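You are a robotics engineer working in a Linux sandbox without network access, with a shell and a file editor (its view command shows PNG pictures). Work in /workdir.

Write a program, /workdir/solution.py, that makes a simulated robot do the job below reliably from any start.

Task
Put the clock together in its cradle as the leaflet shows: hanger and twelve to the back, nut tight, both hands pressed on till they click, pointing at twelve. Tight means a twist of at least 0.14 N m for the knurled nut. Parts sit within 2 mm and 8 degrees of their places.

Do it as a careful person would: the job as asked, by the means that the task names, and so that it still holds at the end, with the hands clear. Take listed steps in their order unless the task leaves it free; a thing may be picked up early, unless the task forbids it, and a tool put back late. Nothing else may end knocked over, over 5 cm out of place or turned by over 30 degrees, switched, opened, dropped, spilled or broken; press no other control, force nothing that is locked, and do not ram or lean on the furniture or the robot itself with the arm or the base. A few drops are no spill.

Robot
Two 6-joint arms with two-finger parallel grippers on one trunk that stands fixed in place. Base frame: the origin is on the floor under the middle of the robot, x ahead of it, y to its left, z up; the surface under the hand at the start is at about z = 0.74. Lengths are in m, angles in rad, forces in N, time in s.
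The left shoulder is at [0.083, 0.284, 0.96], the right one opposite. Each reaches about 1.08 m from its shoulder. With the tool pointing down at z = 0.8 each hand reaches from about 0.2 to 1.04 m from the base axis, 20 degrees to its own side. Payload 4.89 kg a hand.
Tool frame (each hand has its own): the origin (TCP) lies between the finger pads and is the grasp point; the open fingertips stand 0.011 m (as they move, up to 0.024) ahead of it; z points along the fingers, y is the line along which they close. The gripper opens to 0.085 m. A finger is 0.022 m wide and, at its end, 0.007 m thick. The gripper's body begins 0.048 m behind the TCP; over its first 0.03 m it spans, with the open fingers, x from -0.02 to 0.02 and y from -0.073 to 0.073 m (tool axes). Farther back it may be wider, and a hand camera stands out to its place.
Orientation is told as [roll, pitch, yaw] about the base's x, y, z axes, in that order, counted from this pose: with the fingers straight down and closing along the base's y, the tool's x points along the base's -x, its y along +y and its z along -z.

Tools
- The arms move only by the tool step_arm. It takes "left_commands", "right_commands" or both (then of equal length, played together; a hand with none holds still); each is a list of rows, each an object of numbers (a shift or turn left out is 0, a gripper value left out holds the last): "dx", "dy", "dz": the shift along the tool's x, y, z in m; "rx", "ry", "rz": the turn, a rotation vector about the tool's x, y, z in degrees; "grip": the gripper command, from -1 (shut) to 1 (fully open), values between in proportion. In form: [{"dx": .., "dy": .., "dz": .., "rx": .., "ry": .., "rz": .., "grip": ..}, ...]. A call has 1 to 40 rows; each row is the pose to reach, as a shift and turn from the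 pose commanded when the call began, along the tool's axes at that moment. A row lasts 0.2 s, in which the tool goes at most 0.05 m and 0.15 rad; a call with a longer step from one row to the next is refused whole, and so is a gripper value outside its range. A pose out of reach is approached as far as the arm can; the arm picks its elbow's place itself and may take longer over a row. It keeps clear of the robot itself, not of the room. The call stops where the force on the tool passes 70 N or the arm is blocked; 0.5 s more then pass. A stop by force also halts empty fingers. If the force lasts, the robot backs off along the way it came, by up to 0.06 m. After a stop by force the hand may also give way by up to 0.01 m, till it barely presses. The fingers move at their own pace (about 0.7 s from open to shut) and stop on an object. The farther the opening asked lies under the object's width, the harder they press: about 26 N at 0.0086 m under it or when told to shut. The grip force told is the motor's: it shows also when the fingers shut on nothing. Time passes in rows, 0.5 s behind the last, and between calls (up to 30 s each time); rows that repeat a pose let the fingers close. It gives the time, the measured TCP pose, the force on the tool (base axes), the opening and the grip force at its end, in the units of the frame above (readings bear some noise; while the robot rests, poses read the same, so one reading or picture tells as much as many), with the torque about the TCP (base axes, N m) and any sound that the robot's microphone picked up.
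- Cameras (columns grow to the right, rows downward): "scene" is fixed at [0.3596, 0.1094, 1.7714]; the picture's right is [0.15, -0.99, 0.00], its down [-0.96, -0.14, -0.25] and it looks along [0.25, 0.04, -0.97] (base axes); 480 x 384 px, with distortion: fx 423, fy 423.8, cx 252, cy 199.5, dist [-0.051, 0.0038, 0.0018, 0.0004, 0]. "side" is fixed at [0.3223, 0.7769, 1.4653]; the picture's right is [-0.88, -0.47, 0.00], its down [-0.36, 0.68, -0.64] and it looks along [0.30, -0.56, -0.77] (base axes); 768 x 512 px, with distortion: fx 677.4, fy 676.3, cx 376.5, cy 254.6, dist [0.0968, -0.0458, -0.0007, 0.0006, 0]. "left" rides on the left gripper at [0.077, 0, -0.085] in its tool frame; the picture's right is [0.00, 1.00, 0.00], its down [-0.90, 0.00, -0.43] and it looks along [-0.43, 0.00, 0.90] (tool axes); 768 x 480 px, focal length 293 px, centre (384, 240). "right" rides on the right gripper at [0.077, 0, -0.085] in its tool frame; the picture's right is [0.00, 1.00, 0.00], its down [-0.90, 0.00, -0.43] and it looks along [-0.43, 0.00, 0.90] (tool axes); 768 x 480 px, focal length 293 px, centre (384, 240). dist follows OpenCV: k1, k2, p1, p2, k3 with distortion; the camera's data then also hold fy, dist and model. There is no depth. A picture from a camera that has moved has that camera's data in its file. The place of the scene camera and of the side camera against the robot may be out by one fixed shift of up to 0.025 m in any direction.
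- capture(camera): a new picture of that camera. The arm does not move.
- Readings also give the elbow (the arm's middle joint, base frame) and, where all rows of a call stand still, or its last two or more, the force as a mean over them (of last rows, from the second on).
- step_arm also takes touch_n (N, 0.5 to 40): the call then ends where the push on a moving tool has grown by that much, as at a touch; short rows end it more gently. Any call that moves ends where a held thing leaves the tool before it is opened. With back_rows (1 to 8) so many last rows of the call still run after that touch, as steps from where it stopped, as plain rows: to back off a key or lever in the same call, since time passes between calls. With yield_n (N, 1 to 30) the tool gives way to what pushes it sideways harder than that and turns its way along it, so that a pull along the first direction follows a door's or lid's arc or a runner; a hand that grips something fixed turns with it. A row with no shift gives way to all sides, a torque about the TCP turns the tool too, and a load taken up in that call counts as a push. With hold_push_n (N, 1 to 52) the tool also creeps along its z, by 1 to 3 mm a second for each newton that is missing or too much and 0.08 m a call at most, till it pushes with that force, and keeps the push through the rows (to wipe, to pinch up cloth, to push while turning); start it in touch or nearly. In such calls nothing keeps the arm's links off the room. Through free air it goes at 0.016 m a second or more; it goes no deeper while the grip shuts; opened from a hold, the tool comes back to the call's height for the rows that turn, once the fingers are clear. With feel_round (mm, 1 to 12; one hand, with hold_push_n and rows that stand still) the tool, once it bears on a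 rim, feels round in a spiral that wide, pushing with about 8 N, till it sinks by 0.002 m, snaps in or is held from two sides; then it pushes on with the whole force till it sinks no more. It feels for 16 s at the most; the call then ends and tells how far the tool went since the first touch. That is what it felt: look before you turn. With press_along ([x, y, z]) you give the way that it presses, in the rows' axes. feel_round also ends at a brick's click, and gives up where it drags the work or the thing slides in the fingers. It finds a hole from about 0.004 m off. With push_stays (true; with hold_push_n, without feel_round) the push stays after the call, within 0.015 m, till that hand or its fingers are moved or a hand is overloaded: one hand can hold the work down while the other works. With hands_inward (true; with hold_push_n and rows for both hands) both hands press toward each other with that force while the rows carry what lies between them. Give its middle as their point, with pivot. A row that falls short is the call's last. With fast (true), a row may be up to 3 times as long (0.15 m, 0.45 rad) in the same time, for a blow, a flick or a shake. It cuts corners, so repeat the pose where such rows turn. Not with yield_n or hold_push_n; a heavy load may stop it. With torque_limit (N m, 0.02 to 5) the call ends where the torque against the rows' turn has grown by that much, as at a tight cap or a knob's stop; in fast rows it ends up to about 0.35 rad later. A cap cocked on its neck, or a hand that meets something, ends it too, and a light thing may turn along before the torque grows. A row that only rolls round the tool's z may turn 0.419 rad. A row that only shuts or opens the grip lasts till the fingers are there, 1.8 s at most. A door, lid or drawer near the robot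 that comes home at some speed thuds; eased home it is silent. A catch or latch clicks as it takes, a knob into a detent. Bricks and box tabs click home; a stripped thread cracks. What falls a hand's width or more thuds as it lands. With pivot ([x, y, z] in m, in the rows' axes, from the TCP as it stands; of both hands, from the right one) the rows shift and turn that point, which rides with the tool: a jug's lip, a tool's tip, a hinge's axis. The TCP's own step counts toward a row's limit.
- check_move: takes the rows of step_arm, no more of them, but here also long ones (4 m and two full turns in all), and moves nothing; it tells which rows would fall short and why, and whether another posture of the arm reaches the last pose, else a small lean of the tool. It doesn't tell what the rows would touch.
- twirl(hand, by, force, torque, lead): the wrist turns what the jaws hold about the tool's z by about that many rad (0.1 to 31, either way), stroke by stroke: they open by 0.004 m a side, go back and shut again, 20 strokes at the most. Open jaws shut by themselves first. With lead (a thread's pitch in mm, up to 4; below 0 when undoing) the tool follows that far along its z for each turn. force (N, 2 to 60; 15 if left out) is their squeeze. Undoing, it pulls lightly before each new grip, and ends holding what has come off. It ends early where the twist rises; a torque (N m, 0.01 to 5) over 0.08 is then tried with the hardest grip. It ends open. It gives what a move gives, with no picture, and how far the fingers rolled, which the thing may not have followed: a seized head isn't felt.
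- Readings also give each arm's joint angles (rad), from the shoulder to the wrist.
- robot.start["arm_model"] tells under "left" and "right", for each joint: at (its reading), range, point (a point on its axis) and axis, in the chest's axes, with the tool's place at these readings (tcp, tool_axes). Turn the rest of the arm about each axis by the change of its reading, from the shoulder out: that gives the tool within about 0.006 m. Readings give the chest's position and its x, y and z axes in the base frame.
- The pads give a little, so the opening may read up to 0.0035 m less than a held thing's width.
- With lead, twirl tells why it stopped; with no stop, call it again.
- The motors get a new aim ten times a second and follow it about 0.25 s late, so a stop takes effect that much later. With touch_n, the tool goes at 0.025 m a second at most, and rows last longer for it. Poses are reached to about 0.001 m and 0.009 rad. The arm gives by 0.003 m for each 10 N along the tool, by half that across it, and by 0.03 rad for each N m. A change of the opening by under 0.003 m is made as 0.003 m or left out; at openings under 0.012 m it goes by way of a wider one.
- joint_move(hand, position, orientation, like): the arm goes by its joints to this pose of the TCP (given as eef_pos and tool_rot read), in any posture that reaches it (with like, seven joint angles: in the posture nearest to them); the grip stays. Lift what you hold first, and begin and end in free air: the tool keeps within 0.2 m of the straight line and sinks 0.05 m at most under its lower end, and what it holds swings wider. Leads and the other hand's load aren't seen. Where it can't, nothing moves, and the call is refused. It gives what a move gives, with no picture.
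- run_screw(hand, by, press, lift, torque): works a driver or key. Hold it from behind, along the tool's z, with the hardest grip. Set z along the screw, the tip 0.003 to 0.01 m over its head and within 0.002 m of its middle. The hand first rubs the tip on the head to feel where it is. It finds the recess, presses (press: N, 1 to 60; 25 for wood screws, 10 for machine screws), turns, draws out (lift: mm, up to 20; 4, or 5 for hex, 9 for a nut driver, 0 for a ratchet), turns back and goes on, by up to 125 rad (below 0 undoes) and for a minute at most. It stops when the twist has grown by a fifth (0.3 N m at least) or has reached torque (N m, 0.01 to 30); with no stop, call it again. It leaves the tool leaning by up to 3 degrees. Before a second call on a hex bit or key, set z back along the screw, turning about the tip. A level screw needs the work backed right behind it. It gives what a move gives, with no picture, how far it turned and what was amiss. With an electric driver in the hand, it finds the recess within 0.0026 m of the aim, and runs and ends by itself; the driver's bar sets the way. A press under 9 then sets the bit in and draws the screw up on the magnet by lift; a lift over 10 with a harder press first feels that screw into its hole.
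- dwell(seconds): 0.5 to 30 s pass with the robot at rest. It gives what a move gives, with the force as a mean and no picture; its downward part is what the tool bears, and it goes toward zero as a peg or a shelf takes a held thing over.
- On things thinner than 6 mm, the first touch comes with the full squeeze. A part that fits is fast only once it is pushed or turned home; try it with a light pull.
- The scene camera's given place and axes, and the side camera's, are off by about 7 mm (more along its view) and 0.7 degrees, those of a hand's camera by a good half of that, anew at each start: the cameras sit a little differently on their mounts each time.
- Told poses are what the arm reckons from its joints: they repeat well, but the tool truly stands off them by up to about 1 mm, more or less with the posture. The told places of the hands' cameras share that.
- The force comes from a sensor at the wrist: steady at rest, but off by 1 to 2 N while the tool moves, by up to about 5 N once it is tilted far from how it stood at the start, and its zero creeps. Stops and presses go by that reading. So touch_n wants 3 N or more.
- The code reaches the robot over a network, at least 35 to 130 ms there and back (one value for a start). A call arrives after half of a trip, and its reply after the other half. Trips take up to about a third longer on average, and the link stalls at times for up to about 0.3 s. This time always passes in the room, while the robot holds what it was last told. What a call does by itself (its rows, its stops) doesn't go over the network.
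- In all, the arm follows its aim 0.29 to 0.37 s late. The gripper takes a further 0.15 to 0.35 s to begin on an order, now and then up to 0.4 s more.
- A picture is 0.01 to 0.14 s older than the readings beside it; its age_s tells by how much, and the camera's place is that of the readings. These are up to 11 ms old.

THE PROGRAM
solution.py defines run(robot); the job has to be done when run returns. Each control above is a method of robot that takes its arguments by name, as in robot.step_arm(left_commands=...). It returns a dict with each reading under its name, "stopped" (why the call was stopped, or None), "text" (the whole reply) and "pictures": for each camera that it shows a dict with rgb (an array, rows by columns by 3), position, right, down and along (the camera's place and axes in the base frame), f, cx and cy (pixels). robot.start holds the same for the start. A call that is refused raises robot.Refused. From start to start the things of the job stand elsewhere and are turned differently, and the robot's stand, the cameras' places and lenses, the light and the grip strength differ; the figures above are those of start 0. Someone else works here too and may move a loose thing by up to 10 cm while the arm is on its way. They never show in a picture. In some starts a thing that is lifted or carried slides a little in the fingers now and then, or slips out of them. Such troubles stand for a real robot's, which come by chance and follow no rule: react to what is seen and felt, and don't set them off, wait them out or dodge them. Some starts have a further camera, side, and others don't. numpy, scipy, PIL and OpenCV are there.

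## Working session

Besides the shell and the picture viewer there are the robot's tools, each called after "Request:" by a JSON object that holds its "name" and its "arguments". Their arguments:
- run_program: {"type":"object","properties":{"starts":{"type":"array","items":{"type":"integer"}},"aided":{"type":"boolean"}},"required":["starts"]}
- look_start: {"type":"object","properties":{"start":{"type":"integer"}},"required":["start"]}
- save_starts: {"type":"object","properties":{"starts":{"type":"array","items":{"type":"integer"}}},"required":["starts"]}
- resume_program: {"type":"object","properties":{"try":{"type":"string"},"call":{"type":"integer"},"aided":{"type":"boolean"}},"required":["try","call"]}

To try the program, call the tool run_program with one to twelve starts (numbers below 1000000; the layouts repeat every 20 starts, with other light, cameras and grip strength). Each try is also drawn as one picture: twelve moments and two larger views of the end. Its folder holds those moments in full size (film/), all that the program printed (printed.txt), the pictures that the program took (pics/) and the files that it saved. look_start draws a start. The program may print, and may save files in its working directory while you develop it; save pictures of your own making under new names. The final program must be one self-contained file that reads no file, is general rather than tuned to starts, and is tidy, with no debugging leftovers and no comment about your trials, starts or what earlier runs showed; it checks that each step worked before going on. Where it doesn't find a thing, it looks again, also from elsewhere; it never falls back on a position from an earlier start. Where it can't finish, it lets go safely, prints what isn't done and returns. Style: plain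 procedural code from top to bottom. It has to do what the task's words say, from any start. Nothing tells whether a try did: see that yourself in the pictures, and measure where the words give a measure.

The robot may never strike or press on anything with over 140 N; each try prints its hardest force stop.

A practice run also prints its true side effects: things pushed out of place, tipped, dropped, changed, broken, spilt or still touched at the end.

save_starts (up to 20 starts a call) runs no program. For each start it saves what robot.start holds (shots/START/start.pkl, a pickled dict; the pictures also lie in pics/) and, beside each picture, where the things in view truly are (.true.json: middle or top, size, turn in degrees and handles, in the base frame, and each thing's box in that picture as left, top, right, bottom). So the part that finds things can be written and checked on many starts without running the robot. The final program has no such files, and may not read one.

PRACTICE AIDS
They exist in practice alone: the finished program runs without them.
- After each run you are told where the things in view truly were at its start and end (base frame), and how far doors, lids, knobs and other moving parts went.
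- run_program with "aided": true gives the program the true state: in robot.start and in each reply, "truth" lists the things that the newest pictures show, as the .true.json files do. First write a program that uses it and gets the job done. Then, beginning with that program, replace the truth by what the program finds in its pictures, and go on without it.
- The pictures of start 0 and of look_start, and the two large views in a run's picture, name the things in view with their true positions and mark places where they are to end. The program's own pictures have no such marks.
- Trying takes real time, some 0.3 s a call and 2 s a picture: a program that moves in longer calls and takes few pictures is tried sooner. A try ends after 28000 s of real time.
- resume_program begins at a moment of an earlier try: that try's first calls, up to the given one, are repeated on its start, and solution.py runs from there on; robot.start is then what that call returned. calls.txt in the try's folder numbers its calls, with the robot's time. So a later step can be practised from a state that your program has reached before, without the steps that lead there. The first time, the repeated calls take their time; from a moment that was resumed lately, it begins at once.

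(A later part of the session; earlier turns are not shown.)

```bash
cd /workdir; ls; ls src dev; diff -r src dev/src_v4 | head -300
```

```text
__pycache__
dev
pics
runs
shots
solution.py
src
start0
v
dev:
ba.py
base.py
build.sh
collect.py
crad.py
cradles.json
dots.py
dots2.py
e.py
e1.py
final.py
final_v1.py
final_v2.py
final_v3.py
final_v4.py
full.py
harness.py
inj.py
inj2.py
k.py
last.sh
lefty.py
lib.py
m1.py
m2.py
mc.py
meas.py
meas2.py
mont.py
mount0.pkl
mount1.pkl
mount10.pkl
mount11.pkl
mount14.pkl
mount16.pkl
mount18.pkl
mount19.pkl
mount2.pkl
mount4.pkl
mount7.pkl
mount9.pkl
r.py
r1.py
r2.py
r3.py
scan.sh
simcal.py
src_v1
src_v3
src_v4
sub.py
sum.py
t1.py
t10.py
t11.py
t12.py
t13.py
t14.py
t15.py
t16.py
t17.py
t18.py
t19.py
t2.py
t20.py
t21.py
t22.py
t23.py
t24.py
t25.py
t3.py
t30.py
t31.py
t32.py
t33.py
t4.py
t5.py
t6.py
t7.py
t8.py
t9.py
x0.npy

src:
00_head.txt
10_motion.py
20_camera.py
30_shapes.py
40_vision.py
45_calibrate.py
48_measure.py
50_find.py
60_handle.py
70_dial.py
80_steps.py
diff -r src/30_shapes.py dev/src_v4/30_shapes.py
112,123d111
< def standing_shape():
<     """The nut on its rim, with x the way it would roll. Only the top of its knurl stands out from the table."""
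<     band = [0.0104 * np.array([np.sin(angle), 0, np.cos(angle) - 1]) for angle in np.linspace(-0.9, 0.9, 25)]
<     sides = [sign * np.array([0.0, 1.0, 0.0]) for sign in (-1, 1)]
<     knurl = spots([[(-6, y), (6, y)] for y in (-2, 0, 2)], -1.0)
<     beside = [spots([[(-6, y), (6, y)] for y in (-7, 7)], -1.0)]
<     beside += [spots([[(x, -3), (x, 3)]], -4.0, 1.0) for x in (-15, 15)]
<     return {'cues': [('pale', knurl, off) for off in (spots([circle(13), circle(16)]), *beside)],
<             'edges': [(band + 0.0034 * side, np.tile(side, (len(band), 1)), 0) for side in sides],
<             'turns': leanings(range(0, 180, 10)), 'height': 0.021, 'faint': True}
< 
< 
152d139
< TOPPLED = {'movement': 'fallen movement', 'nut': 'standing nut'}
156c143
<           'nut': ring_shape('pale', 10.4, 4.2, 7), 'standing nut': standing_shape(),
---
>           'nut': ring_shape('pale', 10.4, 4.2, 7),
diff -r src/40_vision.py dev/src_v4/40_vision.py
61c61
<     places, cell = candidates(view, shape['cues'], middle, reach, 8 * count if shape.get('faint') else count)
---
>     places, cell = candidates(view, shape['cues'], middle, reach, count)
diff -r src/50_find.py dev/src_v4/50_find.py
8c8
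< LEVELS = {'cradle': 0.804, 'dial': 0.821, 'nut': 0.751, 'fallen movement': 0.766, 'standing nut': 0.762}
---
> LEVELS = {'cradle': 0.804, 'dial': 0.821, 'nut': 0.751, 'fallen movement': 0.766}
33,34d32
<             return False
<         if SHAPES[kind].get('faint') and (apart['cradle'] < 0.1 or pose[2, 3] > 0.79):     # lost in the dial's pattern
diff -r src/60_handle.py dev/src_v4/60_handle.py
9,10c9
<          'dial': (0.006, 0.0), 'fallen movement': (0.056, 0.004),
<          'standing nut': (0.007, 0.012)}        # width, and fingertips' depth under the top
---
>          'dial': (0.006, 0.0), 'fallen movement': (0.056, 0.004)}   # width, and fingertips' depth under the top
102,103d100
<     if kind == 'standing nut':
<         return yaw_of(part) + np.array([0, np.pi]), 0.0, depth
238c235
<     """Lay a clock hand or the nut on open table, take it at a slant, swing it past the upright and let it lie down."""
---
>     """Lay a clock hand on open table, stand it on its tip to just past the upright, and let it lie down."""
240c237
<     world[kind] = frame(spot + 0.006 * UP, turn([0, 0, yaw + np.pi if kind in HANDS else yaw_of(world[kind])]))
---
>     world[kind] = frame(spot + 0.006 * UP, turn([0, 0, yaw + np.pi]))
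243,248c240,242
<     first, last, low = 1.15, -0.9, 0.035
<     if kind in HANDS:
<         yaw += wrap(yaw_of(world[kind]) + np.pi - yaw)
<         first, last, low = LEAN, -0.8, SHAPES[kind]['length'] - 0.003
<     if take(robot, hand, kind, views, (yaw, first, 0.006)):
<         swing = [(first, 0.1), (last, 0.1), (last, low)]
---
>     yaw += wrap(yaw_of(world[kind]) + np.pi - yaw)
>     if take(robot, hand, kind, views, (yaw, LEAN, 0.006)):
>         swing = [(LEAN, 0.1), (-0.8, 0.1), (-0.8, SHAPES[kind]['length'] - 0.003)]
251c245
<         world[kind] = frame(spot + 0.006 * UP - low * heading(yaw))
---
>         world[kind] = frame(spot + 0.006 * UP - 0.07 * heading(yaw))
287,289d280
<         elif kind == 'standing nut':
<             lay_flat(robot, hand)
<             kind, world['nut'] = 'nut', world.pop(kind)
367,372c358,359
<         touched = approach(robot, hand, raised(seated, stop - (0.0 if kind in WASHERS else 0.002)))
<         log('lowered', (read_pose(hand) - raised(seated, stop)) * 1000, touched)
<         if kind == 'nut' and not touched and not approach(robot, hand, raised(seated, 0.001)):
<             go(robot, hand, raised(seated, hover), step=0.01)
<             turn_over(robot, hand, kind)
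<             raise Trouble('the nut met no thread and has been turned over')
---
>         approach(robot, hand, raised(seated, stop - (0.0 if kind in WASHERS else 0.002)))
>         log('lowered', (read_pose(hand) - raised(seated, stop)) * 1000)
diff -r src/80_steps.py dev/src_v4/80_steps.py
20c20
<         if kind not in TOPPLED or kind in world:
---
>         if kind != 'movement' or kind in world:
22c22
<         hand = pick(robot, TOPPLED[kind])
---
>         hand = pick(robot, 'fallen movement')
```

```bash
cd /workdir; wc -l src/*; cat src/00_head.txt src/10_motion.py src/50_find.py
```

```text
    5 src/00_head.txt
  180 src/10_motion.py
   55 src/20_camera.py
  158 src/30_shapes.py
  167 src/40_vision.py
   31 src/45_calibrate.py
  103 src/48_measure.py
  132 src/50_find.py
  380 src/60_handle.py
  161 src/70_dial.py
  266 src/80_steps.py
 1638 total
"""Put a clock together in its cradle: movement, rubber washer, dial, brass washer, nut, hour hand, minute hand.

The hand cameras find each part by its colours and measure it by its edges. Each step is checked by sight, touch or
sound, and is begun anew from what is seen if it did not work.
"""
import cv2
import numpy as np
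from scipy.optimize import least_squares
from scipy.spatial.transform import Rotation

UP = np.array([0.0, 0.0, 1.0])
TOOL_DOWN = np.diag([-1.0, 1.0, -1.0])
FULL_OPENING = 0.085
TIP = 0.0241                    # fingertips ahead of the TCP, jaws half shut or less
WRIST = 0.242                   # behind the TCP
GIVE = 0.00055                  # how far the arm's aim lies beyond the tool for each N of a push
TRAVEL_HEIGHT = 0.92
BASES = {'left': np.array([0.06, 0.42]), 'right': np.array([0.06, -0.42])}
PARKING = {'left': np.array([0.4, 0.66, 1.06, 0, 0, 0]), 'right': np.array([0.4, -0.6, 1.06, 0, 0, 0])}
CAMERA_PLACE = np.array([0.077, 0.0, -0.085])
CAMERA_AXES = np.array([[0.0, -0.90283, -0.43], [1.0, 0.0, 0.0], [0.0, -0.43, 0.90283]])

now = {}                        # the latest readings
sounds = []                     # what the microphone has picked up
aim = {}                        # per hand: commanded x, y, z, roll, pitch, yaw
mount = {}                      # per hand: the camera's shift and turn off its told mount
balance = {}                    # per hand: colour gains that make the table grey
world = {}                      # per part: its pose when last seen
carried = {}                    # per hand that holds a part: the part's name and its pose in the tool's frame


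class Trouble(Exception):
    """A step that could not be done."""


def wrap(angle):
    return (angle + np.pi) % (2 * np.pi) - np.pi


def unit(vector):
    return vector / np.maximum(np.linalg.norm(vector, axis=-1, keepdims=True), 1e-12)


def heading(angle):
    return np.array([np.cos(angle), np.sin(angle), 0.0])


def turn(rpy):
    return Rotation.from_euler('xyz', rpy).as_matrix()


def tool_axes(pose):
    return turn(pose[3:]) @ TOOL_DOWN


def tool_pose(place, yaw=0.0, pitch=0.0, roll=0.0):
    return np.r_[place, roll, pitch, yaw]


def raised(pose, by):
    return pose + np.r_[0.0, 0.0, by, 0.0, 0.0, 0.0]


def backed(pose, by):
    return pose - np.r_[by * tool_axes(pose)[:, 2], 0.0, 0.0, 0.0]


def bearing(hand, place):
    """Direction and distance of a place from the arm's base."""
    out = place[:2] - BASES[hand]
    return np.arctan2(out[1], out[0]), np.linalg.norm(out)


def read_pose(hand):
    pose = np.r_[now[hand + '_eef_pos'], now[hand + '_tool_rot']]
    if hand in aim:
        pose[5] = aim[hand][5] + wrap(pose[5] - aim[hand][5])
    return pose


def path(start, goal, step):
    count = max(np.linalg.norm(goal[:3] - start[:3]) / step, np.abs(goal[3:] - start[3:]).sum() / 0.14, 1)
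    return list(np.linspace(start, goal, int(np.ceil(count)) + 1)[1:])


def rows_for(hand, poses):
    axes = tool_axes(aim[hand])
    rows = []
    for pose in poses:
        shift = axes.T @ (pose[:3] - aim[hand][:3])
        twist = Rotation.from_matrix(axes.T @ tool_axes(pose)).as_rotvec(degrees=True)
        rows.append(dict(zip(('dx', 'dy', 'dz', 'rx', 'ry', 'rz'), map(float, [*shift, *twist]))))
    return rows


def note(reply):
    now.clear()
    now.update(reply)
    sounds.append(str(reply.get('heard')))


def play(robot, hand, poses, **options):
    """Run the tool through these poses, as far as it gets. Gives the reason for a stop, or None."""
    for first in range(0, len(poses), 20):
        part = poses[first:first + 20]
        note(robot.step_arm(**{hand + '_commands': rows_for(hand, part)}, **options))
        aim[hand] = part[-1].copy()
        miss = read_pose(hand) - aim[hand]
        if now['stopped'] or np.linalg.norm(miss[:3]) > 0.005 or np.abs(miss[3:]).max() > 0.05:
            aim[hand] += miss
            break
    return now['stopped']


def move(robot, hand, *goals, step=0.04):
    """Move through free air by way of these poses and come to rest. Gives whether the last was reached."""
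    for route in (goals, goals[-1:]):
        poses = [aim[hand]]
        for goal in route:
            poses += path(poses[-1], goal, step)
        stop = play(robot, hand, poses[1:] + [poses[-1]] * 2)
        if stop and (hand in carried or 'left the tool' not in stop):
            raise Trouble(f'the {hand} arm stopped: {stop}')
        miss = read_pose(hand) - goals[-1]
        if np.linalg.norm(miss[:3]) < 0.0015 and np.abs(miss[3:]).max() < 0.02:
            aim[hand] += 0.4 * miss
            return True
        log('miss', hand, miss * 1000)
        aim[hand] = read_pose(hand)
        if np.linalg.norm(miss[:3]) > 0.03:
            break
    return False


def go(robot, hand, *goals, step=0.04):
    if not move(robot, hand, *goals, step=step):
        raise Trouble(f'a pose is out of the {hand} arm\'s reach')


def within_reach(hand, pose):
    """The pose, drawn toward the arm's base if the arm is too short for it."""
    ahead, distance = bearing(hand, backed(pose, WRIST))
    reach = 0.893 - 0.3 * (pose[2] - 0.92) - 0.04 * abs(pose[4])
    return pose - np.r_[max(0.0, distance - reach) * heading(ahead), 0.0, 0.0, 0.0]


def travel(robot, hand, goal, height=TRAVEL_HEIGHT):
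    """Go up, across and down to a pose. Gives whether it was reached."""
    if np.linalg.norm(goal[:2] - aim[hand][:2]) < 0.003:
        return move(robot, hand, goal)
    ends = [raised(pose, max(0.0, height - pose[2])) for pose in (aim[hand], goal)]
    return move(robot, hand, *(within_reach(hand, pose) for pose in (ends[0], *path(*ends, 0.04))), goal)


def park(robot, hand):
    if np.linalg.norm(aim[hand][:3] - PARKING[hand][:3]) > 0.03:
        travel(robot, hand, PARKING[hand], 1.0)


def approach(robot, hand, goal, touch=4.0, step=0.004):
    """Go straight toward a pose till something is felt. Gives whether something was."""
    return play(robot, hand, path(aim[hand], goal, step) + [goal], touch_n=touch) is not None


def push(robot, hand, force, **options):
    """Bear down along the fingers with this force."""
    play(robot, hand, [aim[hand]] * 10, hold_push_n=force, **options)
    aim[hand] = backed(read_pose(hand), -GIVE * force)


def set_jaws(robot, hand, opening):
    command = float(np.clip(2 * opening / FULL_OPENING - 1, -1, 1))
    for _ in range(3):
        note(robot.step_arm(**{hand + '_commands': [{'grip': command}]}))
        if not now['stopped']:
            return


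def look(robot, hand):
    picture = robot.capture(camera=hand)['pictures'][hand]
    axes = np.column_stack([picture['right'], picture['down'], picture['along']])
    return {'hand': hand, 'rgb': np.asarray(picture['rgb']), 'f': picture['f'],
            'centre': np.array([picture['cx'], picture['cy']]), 'opening': now[hand + '_width'],
            'place': np.array(now[hand + '_eef_pos']),
            'axes': Rotation.from_matrix(axes @ CAMERA_AXES.T).as_matrix()}


SURVEY_SPOTS = ((0.46, -0.2), (0.46, -0.45), (0.62, -0.45), (0.62, -0.2), (0.62, 0.05), (0.56, 0.27), (0.42, 0.3),
                (0.46, 0.05))
SURVEY_HEIGHT = 1.05
LOW, HIGH = 0.752, 0.824        # levels of things on the table or board, and on the cradle or dial
ON_POSTS = 0.757                # where top faces lie at first, except for these:
LEVELS = {'cradle': 0.804, 'dial': 0.821, 'nut': 0.751, 'fallen movement': 0.766, 'standing nut': 0.762}
CALIBRATION_VIEWS = [((0, 0, 0.12), 0, 0), ((0.03, 0.06, 0.13), 60, 0), ((0, 0, 0.045), 120, 0),
                     ((0, 0, 0.075), 80, 28), ((0, 0, 0.075), 80, -28), ((0, 0, 0.075), 0, -28),
                     ((0, 0, 0.075), 0, 28), ((0, 0, 0.045), 0, 0), ((0.03, -0.06, 0.13), -60, 0),
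                     ((0, 0, 0.045), -110, 0)]      # the target in the tool's axes, yaw, pitch


def survey(robot, offset=0.0):
    """Views of the whole table from high up."""
    park(robot, 'left')
    views = []
    for x, y in SURVEY_SPOTS:
        pose = tool_pose([x + offset, y - offset, SURVEY_HEIGHT], 8 * offset)
        travel(robot, 'right', within_reach('right', pose), SURVEY_HEIGHT)
        views.append(look(robot, 'right'))
    return views


def possible(kind, pose):
    """Whether a part can lie at this pose: not in another's place, in the air, or on the leaflet behind the cradle."""
    apart = {name: np.linalg.norm(pose[:2, 3] - other[:2, 3])
             for name, other in world.items() if not name.endswith((kind, 'board'))}
    if 'cradle' in apart:
        behind, aside = pose[:2, 3] - world['cradle'][:2, 3]
        if behind > 0.13 and abs(aside) < 0.28:
            return False
        if SHAPES[kind].get('faint') and (apart['cradle'] < 0.1 or pose[2, 3] > 0.79):     # lost in the dial's pattern
            return False
    if pose[2, 3] > 0.79:
        return kind in ('cradle', 'dial') or any(apart.get(name, 1.0) < 0.095 for name in ('cradle', 'dial', 'rest'))
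    return all(distance > (0.052 if name == 'movement' else 0.014) or world[name][2, 3] > 0.79
               for name, distance in apart.items())


def find_parts(robot):
    """Note roughly where the parts lie."""
    views = survey(robot)
    set_balance('right', views)
    for kind in ('cradle', *STEPS):
        poses = [pose for pose in sightings(views, kind, [LEVELS.get(kind, ON_POSTS)]) if possible(kind, pose)]
        if poses:
            world[kind] = poses[0]
        log(kind, world.get(kind))
    on_board = [world[kind][:3, 3] for kind in (*WASHERS, *HANDS) if kind in world]
    if on_board:
        world['board'] = frame(np.mean(on_board, 0))


def places_to_look(robot, kind):
    """Where a part may be: where it was last seen, wherever new surveys show its like, or on the clock."""
    if kind in world:
        yield world[kind][:3, 3]
    for offset in (0.05, -0.05):
        poses = sightings(survey(robot, offset), kind, {LEVELS.get(kind, ON_POSTS), 0.745, HIGH})
        places = []
        for pose in poses:
            if possible(kind, pose) and all(np.linalg.norm(pose[:2, 3] - place[:2]) > 0.05 for place in places):
                places.append(pose[:3, 3])
        yield from places[:3]
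        if offset > 0 and 'cradle' in world:
            yield np.r_[world['cradle'][:2, 3], HIGH]


def worker():
    """The arm that works on the clock: the right one, unless the cradle stands beyond it."""
    return 'left' if 'cradle' in world and bearing('right', world['cradle'][:3, 3])[1] > 0.917 else 'right'


def hand_for(kind, place):
    """The arm that sees to a part: the left one for the dial, the nearer one if the worker would have to stretch."""
    if kind == 'dial':
        return 'left'
    if bearing(worker(), place)[1] > (0.86 if kind.endswith('movement') else 0.9):
        return min(BASES, key=lambda hand: bearing(hand, place)[1])
    return worker()


def views_from_above(robot, hand, place, height=0.11, swings=(1.0, -1.0)):
    """Views of a place from several sides, with the fingertips higher than anything they could meet."""
    park(robot, 'left' if hand == 'right' else 'right')
    spot = np.r_[place[:2], max(place[2] + height, 0.885)]
    views = []
    for yaw in sorted(swings, reverse=bool(aim[hand][5] > 0)):
        travel(robot, hand, within_reach(hand, tool_pose(spot, yaw)))
        views.append(look(robot, hand))
    return views


def locate(robot, kind, hand=None, swings=(1.0, -1.0)):
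    """Find a part and measure its pose from close by. Gives the views that show it."""
    for place in places_to_look(robot, kind):
        for _ in range(3):
            views = views_from_above(robot, hand or hand_for(kind, place), place, swings=swings)
            poses = (measure(views, kind, np.r_[place[:2], level], 0.125) for level in (place[2], LOW, HIGH))
            pose = next((pose for pose in poses if pose is not None and possible(kind, pose)), None)
            log('locate', kind, pose)
            if pose is None:
                break
            if np.linalg.norm(pose[:2, 3] - place[:2]) < 0.025:
                world[kind] = pose
                return views
            place = pose[:3, 3]
    world.pop(kind, None)
    raise Trouble(f'the {kind} was not found')


def calibrate_camera(robot, hand, kind):
    """Measure the mount of a hand's camera on the rubber washer or on the dial's dots."""
    for _ in range(3):
        mount[hand] = np.zeros(6)
        locate(robot, kind, hand, swings=(0.0,))
        views = []
        for target, yaw, pitch in CALIBRATION_VIEWS:
            pose = tool_pose(world[kind][:3, 3], np.radians(yaw), np.radians(pitch))
            pose[:3] -= tool_axes(pose) @ target
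            move(robot, hand, pose)
            views.append(look(robot, hand))
        if kind == 'dial':
            edges = wall(circle(2.7), 0, None, 0.5, True)
            middles = [0.08 * heading(np.pi / 6 * hour) for hour in range(1, 12, 2)]
        else:
            edges, middles = SHAPES[kind]['edges'], [np.zeros(3)]
        if calibrate(hand, views, edges, placed(world[kind], np.array(middles))):
            return
    raise Trouble(f'the {hand} camera could not be calibrated')
```

```bash
cd /workdir; cat src/60_handle.py
```

```text
BUSH_TOP, PIN_TOP = 0.017, 0.030                # above the movement's top face, like the seats
SEATS = {'rubber washer': 0.002, 'dial': 0.008, 'brass washer': 0.0096, 'nut': 0.0166,
         'hour hand': 0.0237, 'minute hand': 0.0305}
STAND_OFF = {'nut': 0.0055, 'hour hand': 0.0013, 'minute hand': 0.0013}     # above the seat, till fastened
GRIPS = {'movement': (0.008, -0.003), 'rubber washer': (0.026, 0.007), 'brass washer': (0.021, 0.0065),
         'nut': (0.021, 0.006), 'hour hand': (0.0144, 0.006), 'minute hand': (0.0144, 0.0056),
         'dial': (0.006, 0.0), 'fallen movement': (0.056, 0.004),
         'standing nut': (0.007, 0.012)}        # width, and fingertips' depth under the top
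HUB_FLATS = 0.25                # the hands' hubs have facets: square to the blade, the fingers would meet two corners
LEAN = 1.05                     # of the tool over a washer that lies flat: only the fingers' corners hold it
CORNER = np.array([-0.0115, 0.0, TIP - 0.0009])
TALL = {'cradle': 0.05, 'rest': 0.05, 'dial': 0.09}     # radii; a brush against the dial's rim tips the clock
GRIPPER = np.array([(x, y * np.interp(z, [-0.06, -0.03, -0.005, 0.02], [0.075, 0.068, 0.055, 0.03]), z)
                    for z in np.linspace(-0.06, 0.02, 9) for x in (-0.02, 0.02) for y in np.linspace(-1, 1, 7)]
                   + [(x, y, -0.065) for x in (0.06, 0.1) for y in (-0.025, 0.025)]
                   + [0.045 * heading(a * np.pi / 4) - back * UP for a in range(8) for back in (0.1, 0.15, 0.2, 0.25)])


def seat_of(kind):
    if kind == 'movement':
        return world['cradle'] @ frame(0.0145 * UP)
    yaw = yaw_of(world['movement'])
    if kind in HANDS:
        yaw += 0.7 * wrap(yaw_of(world['dial']) - yaw)
    return frame(world['movement'][:3, 3] + SEATS[kind] * UP, turn([0, 0, yaw]))


def tool_frame(hand):
    return frame(np.array(now[hand + '_eef_pos']), tool_axes(read_pose(hand)))


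def pose_of(tool, near_yaw):
    roll, pitch, yaw = Rotation.from_matrix(tool[:3, :3] @ TOOL_DOWN).as_euler('xyz')
    return tool_pose(tool[:3, 3], near_yaw + wrap(yaw - near_yaw), pitch, roll)


def lean_of(axis):
    """The shortest turn that takes the upright to this axis."""
    return Rotation.align_vectors([axis], [UP])[0].as_matrix()


def loaded(hand):
    """Whether the fingers press on something."""
    return now[hand + '_width'] > 0.0008 and now[hand + '_grip_force'] > 0.5


def holding(hand, kind):
    width = GRIPS[kind][0]
    return loaded(hand) and 0.7 * width < now[hand + '_width'] < width + 0.0025


def leaning(hand):
    return aim[hand][4] > 0.8


def shut_on(robot, hand, kind):
    """Grip a part. A hard squeeze would shoot rubber, or what the fingers' corners hold, out of them."""
    width = GRIPS[kind][0]
    if kind != 'rubber washer' and not leaning(hand):
        set_jaws(robot, hand, 0.0)
        return holding(hand, kind)
    for squeeze in np.arange(0.0017 if kind == 'rubber washer' else 0.0009, 0.0035, 0.0004):
        set_jaws(robot, hand, width + 0.003)
        set_jaws(robot, hand, width - squeeze)
        log('squeeze', squeeze * 1000, now[hand + '_width'] * 1000, now[hand + '_grip_force'])
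        if now[hand + '_grip_force'] > 1.2:
            return holding(hand, kind) and now[hand + '_grip_force'] < 12
    return False


def grip_pose(kind, yaw, lean, gap):
    """The tool's pose with the fingers' lowest point this far above the part's top face, or its handle."""
    top = placed(world[kind], SHAPES[kind].get('handle', np.zeros(3)))
    axis = UP if lean or tilt_of(world[kind]) > 1 else world[kind][:3, 2]
    axes = lean_of(axis) @ turn([0, lean, yaw]) @ TOOL_DOWN
    return pose_of(frame(top + gap * axis - axes @ (CORNER if lean else TIP * UP), axes), yaw)


def clearance(hand, pose, sideways=False):
    """The least gap between the gripper and the tall things on the table. Come in sideways, it fits under the dial."""
    points = pose[:3] + GRIPPER @ tool_axes(pose).T
    gaps = []
    for name in TALL.keys() & world.keys():
        out = points - world[name][:3, 3]
        radius = np.where(sideways & (out[:, 2] < -0.012), TALL['rest'], TALL[name])
        gaps.append((np.linalg.norm(out[:, :2], axis=1) - radius)[out[:, 2] < 0.015])
    if abs(pose[4]) > 0.5:
        behind, aside, above = (points - world['cradle'][:3, 3]).T
        gaps.append(np.maximum(0.16 + 0.7 * above - behind, np.abs(aside) - 0.3))       # the leaflet
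        gaps.append([0.87 - bearing(hand, backed(pose, WRIST))[1]])
    return np.concatenate(gaps).min(initial=0.02)


def grip_choices(hand, kind):
    """The tool's yaws for taking a part, its lean, and how deep the fingers go under the top face."""
    part, height = world[kind], SHAPES[kind]['height']
    depth = min(GRIPS[kind][1], height - 0.002) if part[2, 3] > 0.79 else GRIPS[kind][1]
    if kind in HANDS:
        return yaw_of(part) + np.array([0, 0, np.pi, np.pi]) + HUB_FLATS * np.array([1, -1, 1, -1]), 0.0, depth
    if kind == 'standing nut':
        return yaw_of(part) + np.array([0, np.pi]), 0.0, depth
    if tilt_of(part) > 0.15:
        return np.arctan2(part[1, 2], part[0, 2]) + np.array([0, np.pi]), 0.0, depth
    if kind in WASHERS and abs(part[2, 3] - ON_POSTS) > 0.004:
        return bearing(hand, part[:3, 3])[0] + np.linspace(-2.2, -0.4, 10), LEAN, height + 0.0015
    return np.radians(np.arange(0, 360, 5)), 0.0, depth


def plan_grip(hand, kind, tried):
    """The grip with the most room and the least strain on the wrist, or None if the gripper does not fit in."""
    part = world[kind]
    yaws, lean, depth = grip_choices(hand, kind)
    ahead, onward = (bearing(hand, pose[:3, 3])[0] for pose in (part, world['cradle']))
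    spin = 0.0 if SHAPES[kind].get('round') or tilt_of(part) > 1 else yaw_of(world['cradle']) - yaw_of(part)
    others = [pose[:2, 3] for name, pose in world.items() if name not in (kind, 'board', *TALL)]
    plans = []
    for yaw in ahead + wrap(yaws - ahead):
        gap = clearance(hand, grip_pose(kind, yaw, lean, -depth)) if part[2, 3] < 0.79 else 0.02
        spots = [part[:3, 3] + side * 0.022 * heading(yaw + np.pi / 2) for side in (-1, 1)]
        spots += [part[:3, 3] + back * heading(yaw) for back in (0.04, 0.07) if lean]
        room = min([np.linalg.norm(spot[:2] - other) - 0.025 for spot in spots for other in others] + [0.01])
        strain = abs(yaw - ahead + 1.75) if lean else max(abs(yaw - ahead), abs(wrap(yaw + spin - onward)))
        stale = sum(np.cos(yaw - bad) ** 4 for bad in tried)
        if gap > 0.003 and strain < 2.9:
            plans.append((gap + room - 0.002 * strain - 0.05 * max(0.0, strain - 2.1) - 0.03 * stale, yaw))
    return (max(plans)[1], lean, depth) if plans else None


def room_at(hand, kind, place):
    """How far a place on the table is from all that could be in the gripper's way, and from the arm's limits."""
    berths = {'board': 0.15, **{name: radius + 0.08 for name, radius in TALL.items()}}
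    gaps = [np.linalg.norm(place[:2] - pose[:2, 3]) - berths.get(name, 0.05)
            for name, pose in world.items() if name != kind]
    leaflet = np.linalg.norm(place[:2] - world['cradle'][:2, 3] - [0.24, 0.0]) - 0.25
    return min(*gaps, leaflet, place[0] - 0.36, place[1] + 0.56, 0.86 - bearing(hand, place)[1])


def free_spot(hand, kind):
    """A place on open table that this arm and the worker get to, and the heading across this arm's way there."""
    spots = [np.array([x, y, 0.74]) for x in np.arange(0.42, 0.75, 0.03) for y in np.arange(-0.5, 0.5, 0.03)]
    spot = max(spots, key=lambda place: min(room_at(hand, kind, place), room_at(worker(), kind, place)))
    return spot, bearing(hand, spot)[0] - np.pi / 2


def drag_clear(robot, hand, kind):
    """Draw a part toward open table with the fingertips, reaching in at a slant that keeps the forearm high."""
    place = world[kind][:3, 3]
    way = max(map(heading, np.arange(16) * np.pi / 8), key=lambda out: room_at(hand, kind, place + 0.04 * out))
    stroke = np.r_[0.05 * way, 0.0, 0.0, 0.0]
    above = 0.025 if kind == 'fallen movement' else 0.01
    plans = []
    for lean, swings in ((LEAN, np.arange(-2.2, 1.7, 0.2)), (0.7, np.arange(-2.6, 2.7, 0.2))):
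        for swing in swings:
            over = grip_pose(kind, bearing(hand, place)[0] + swing, lean, above)
            back = np.r_[0.06 * heading(over[5]), 0.0, 0.0, 0.0]
            gap = min(min(clearance(hand, pose, True), clearance(hand, pose + back)) for pose in (over, over + stroke))
            plans.append((gap - 0.003 * abs(swing + 1.75), gap, over, back))
    _, gap, over, back = max(plans, key=lambda plan: plan[0])
    log('drag', way, np.degrees(over[3:]), gap)
    if place[2] > 0.79 or gap < -0.03:
        raise Trouble(f'the {kind} lies where the fingers cannot get at it')
    set_jaws(robot, hand, 0.011 if kind == 'movement' else 0.0)
    travel(robot, hand, over + back)
    go(robot, hand, over, step=0.01)
    approach(robot, hand, raised(over, -0.014))
    pressed = raised(aim[hand], -0.003)
    play(robot, hand, [pressed] + path(pressed, pressed + stroke, 0.005))
    move(robot, hand, raised(aim[hand], 0.015), raised(aim[hand], 0.015) + back)
    world[kind] = frame(place + 0.04 * way)


def support_of(view, kind, pose):
    """The share of a part's edges that a view shows at this pose."""
    shape = SHAPES[kind]
    return fit([view], shape['edges'], shape.get('posts', []), pose, [0.0005] * 3 + [0.005] * 3, reaches=(2, 1.5))[1]


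def take(robot, hand, kind, views, plan, margin=0.013):
    """Bring the open fingers down round a part that these views show, and lift it. Gives whether that worked."""
    yaw, lean, depth = plan
    set_jaws(robot, hand, GRIPS[kind][0] + margin)
    travel(robot, hand, grip_pose(kind, yaw, lean, 0.11))
    if approach(robot, hand, grip_pose(kind, yaw, lean, 0.04 if kind.endswith('movement') else 0.015), step=0.01):
        return False
    views.append(look(robot, hand))
    pose = refine(views, kind, world[kind])[0]
    log('low look', pose, support_of(views[-1], kind, pose), 'yaw', np.degrees(yaw), 'lean', lean)
    keep(kind, views[-1], pose)
    if support_of(views[-1], kind, pose) < 0.35:
        return False
    world[kind] = pose
    goal = grip_pose(kind, yaw, lean, -depth)
    approach(robot, hand, goal)
    view = look(robot, hand)
    log('at depth', (read_pose(hand) - goal) * 1000, support_of(view, kind, pose))
    keep(kind, view, pose)
    short = read_pose(hand)[2] - goal[2]
    if short > max(0.0025, depth - SHAPES[kind]['height'] + 0.001) or support_of(view, kind, pose) < 0.25:
        return False
    if not shut_on(robot, hand, kind):
        set_jaws(robot, hand, GRIPS[kind][0] + margin)
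        return False
    carried[hand] = kind, np.linalg.inv(tool_frame(hand)) @ pose
    go(robot, hand, raised(aim[hand], 0.025), step=0.01)
    return True


def release(robot, hand):
    kind, _ = carried.pop(hand)
    set_jaws(robot, hand, GRIPS[kind][0] + 0.013)
    move(robot, hand, backed(aim[hand], 0.045), step=0.015)


def put_down(robot, hand):
    """Lay the held part at the pose that is noted for it."""
    kind, held = carried[hand]
    near_yaw = aim[hand][5] if kind == 'dial' else bearing(hand, world[kind][:3, 3])[0]
    goal = pose_of(world[kind] @ np.linalg.inv(held), near_yaw)
    travel(robot, hand, raised(goal, 0.045), 0.88)
    approach(robot, hand, raised(goal, -0.002))
    release(robot, hand)


def lay_flat(robot, hand):
    """Let a part that has turned on edge slide off the slanted fingers, just over open table."""
    kind = carried[hand][0]
    spot, yaw = free_spot(hand, kind)
    pose = tool_pose(spot + 0.038 * UP, yaw + np.pi / 2, roll=0.6)
    travel(robot, hand, raised(pose, 0.08))
    approach(robot, hand, pose)
    release(robot, hand)
    world[kind] = frame(np.r_[spot[:2], LOW])


def turn_over(robot, hand, kind):
    """Lay a clock hand or the nut on open table, take it at a slant, swing it past the upright and let it lie down."""
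    spot, yaw = free_spot(hand, kind)
    world[kind] = frame(spot + 0.006 * UP, turn([0, 0, yaw + np.pi if kind in HANDS else yaw_of(world[kind])]))
    put_down(robot, hand)
    views = locate(robot, kind, hand)
    first, last, low = 1.15, -0.9, 0.035
    if kind in HANDS:
        yaw += wrap(yaw_of(world[kind]) + np.pi - yaw)
        first, last, low = LEAN, -0.8, SHAPES[kind]['length'] - 0.003
    if take(robot, hand, kind, views, (yaw, first, 0.006)):
        swing = [(first, 0.1), (last, 0.1), (last, low)]
        go(robot, hand, *(grip_pose(kind, yaw, lean, gap) for lean, gap in swing), step=0.02)
        release(robot, hand)
        world[kind] = frame(spot + 0.006 * UP - low * heading(yaw))


def tip_over(robot, hand, kind):
    """Leave the held part on open table, tipped from its face onto its side, or so that it falls onto its back."""
    part = world[kind]
    spot, yaw = free_spot(hand, kind)
    tilt = 0.8 if tilt_of(part) < 1.9 else np.pi / 2
    axes = turn([0, tilt - tilt_of(part), yaw]) @ turn([0, 0, -np.arctan2(part[1, 2], part[0, 2])]) @ part[:3, :3]
    world[kind] = frame(spot + (GRIPS[kind][0] / 2 + 0.001) * UP, axes)
    put_down(robot, hand)


def pass_on(robot, hand, kind):
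    """Leave the held part on open table for the other arm."""
    world[kind] = frame(free_spot(hand, kind)[0] + SHAPES[kind]['height'] * UP, world[kind][:3, :3])
    put_down(robot, hand)


def pick(robot, kind):
    """Take a part, if need be after dragging it clear, turning it over or passing it on. Gives the hand with it."""
    tried = []
    for _ in range(9):
        views = locate(robot, kind)
        hand = views[0]['hand']
        if kind == 'movement' and world[kind][2, 3] < 0.79:
            locate(robot, 'cradle', hand)
        plan = plan_grip(hand, kind, tried)
        if plan is None or len(tried) == 2:
            drag_clear(robot, hand, kind)
            tried.clear()
        elif not take(robot, hand, kind, views, plan, 0.006 if tried else 0.013):
            tried.append(plan[0])
            move(robot, hand, backed(aim[hand], 0.06))
        elif upside_down(views, kind, world[kind]):
            turn_over(robot, hand, kind)
        elif kind == 'standing nut':
            lay_flat(robot, hand)
            kind, world['nut'] = 'nut', world.pop(kind)
        elif tilt_of(world[kind]) > 1:
            tip_over(robot, hand, kind)
            if kind == 'fallen movement' and tilt_of(world[kind]) < 1:
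                kind, world['movement'] = 'movement', world.pop(kind)
        elif hand == worker() or (hand, kind) == ('left', 'movement'):
            return hand
        else:
            pass_on(robot, hand, kind)
    raise Trouble(f'the {kind} could not be gripped')


def seen_in_hand(view, kind, start, across, along):
    """Fit a held part to the view, searching so far across the fingers and along them."""
    shape = SHAPES[kind]
    edges, posts = shape['edges'] + shape.get('hanger', []), shape.get('posts', [])
    tilts = [0.05, 0.05, 1e-5] if kind in WASHERS else [0.01, 0.03, 1e-5 if kind == 'nut' else 0.1]
    pose = snap([view], edges, posts, start, across, along, across / 8)
    return fit([view], edges, posts, pose, [0.002, 0.001, 0.004 if along else 0.0003] + tilts, view['axes'])


def check_grip(robot, hand):
    """Look how the held part sits in the fingers. One that has slid has to be put down and taken anew."""
    kind, held = carried[hand]
    if not holding(hand, kind):
        raise Trouble(f'the {kind} has slipped out')
    view = look(robot, hand)
    tool = frame(view['place'], view['axes'])
    expected = tool @ held
    starts = [expected @ frame(np.zeros(3), spin) for spin in leanings(range(-30, 31, 5) if kind in HANDS else [0])]
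    near = max((seen_in_hand(view, kind, start, 0.003, 0.0) for start in starts),
               key=lambda found: found[1] * len(drawn_edges(view, SHAPES[kind]['edges'], [], found[0])[0]))
    far = seen_in_hand(view, kind, near[0], 0.008, 0.01)
    pose, support = max(near, far, key=lambda found: found[1])
    slide = np.linalg.norm(np.cross(pose[:3, 3] - expected[:3, 3], unit(expected[:3, 3] - camera(view)[0])))
    log('in hand', kind, (np.linalg.inv(tool) @ near[0])[:3, 3] * 1000, 'was', held[:3, 3] * 1000, near[0], 'support', near[1], far[1], 'slide', slide * 1000)
    keep(kind + ' in hand', view, near[0])
    if support < 0.4:
        raise Trouble(f'the {kind} is not seen in the fingers')
    carried[hand] = kind, np.linalg.inv(tool) @ (pose if slide > 0.0018 else near[0])
    if slide > 0.0018:
        raise Trouble(f'the {kind} has slid in the fingers')


def pose_to_seat(hand):
    """The tool's pose that puts the held part on its seat. A slight tilt in the fingers is taken for none."""
    kind, held = carried[hand]
    seat = seat_of(kind) @ frame(np.zeros(3), turn([0, 0, -1.9 if leaning(hand) else 0.0]))
    axes = TOOL_DOWN @ held[:3, :3]
    lean = lean_of(axes[:, 2])
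    spin = np.eye(3) if SHAPES[kind].get('round') else lean.T @ axes
    axes = TOOL_DOWN @ (lean if axes[2, 2] < np.cos(0.07) else np.eye(3)) @ spin
    return pose_of(seat @ np.linalg.inv(frame(held[:3, 3], axes)), bearing(hand, seat[:3, 3])[0])


def bring_near(robot, hand, kind):
    """Carry a part from the right toward the cradle low over the table, keeping in front of the leaflet."""
    x, y = world['cradle'][:2, 3] - [0.02, 0.19]
    if aim[hand][1] < y:
        height = max(aim[hand][2], 0.83 if kind == 'movement' else 0.8)
        travel(robot, hand, np.r_[min(x, aim[hand][0]), y, height, aim[hand][3:]], height)
        check_grip(robot, hand)


def set_down(robot, hand, kind):
    """Lower the held part into the cradle or down the shaft: a washer to the bush, others till they need fastening."""
    height = SHAPES[kind]['height']
    hover = 0.04 if kind == 'movement' else PIN_TOP - SEATS[kind] + height + 0.012
    stop = BUSH_TOP - SEATS[kind] + height + 0.001 if kind in WASHERS else STAND_OFF.get(kind, 0.0)
    slack = 0.0026 if SHAPES[kind].get('round') else 0.0015
    for _ in range(3):
        check_grip(robot, hand)
        bring_near(robot, hand, kind)
        over = raised(pose_to_seat(hand), hover)
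        travel(robot, hand, over, over[2])
        check_grip(robot, hand)
        seated = pose_to_seat(hand)
        go(robot, hand, raised(seated, hover - 0.007), step=0.01)
        touched = approach(robot, hand, raised(seated, stop - (0.0 if kind in WASHERS else 0.002)))
        log('lowered', (read_pose(hand) - raised(seated, stop)) * 1000, touched)
        if kind == 'nut' and not touched and not approach(robot, hand, raised(seated, 0.001)):
            go(robot, hand, raised(seated, hover), step=0.01)
            turn_over(robot, hand, kind)
            raise Trouble('the nut met no thread and has been turned over')
        for aid in ({'yield_n': 1.0}, {'feel_round': 2.5}):
            if kind not in WASHERS and holding(hand, kind) and read_pose(hand)[2] > seated[2] + stop + slack:
                push(robot, hand, 7.0, **aid)
                log('pushed', aid, (read_pose(hand) - raised(seated, stop)) * 1000)
        if holding(hand, kind) and read_pose(hand)[2] < seated[2] + stop + slack:
            return
        go(robot, hand, raised(aim[hand], seated[2] + hover - aim[hand][2]), step=0.01)
    raise Trouble(f'the {kind} does not go down to its seat')
```

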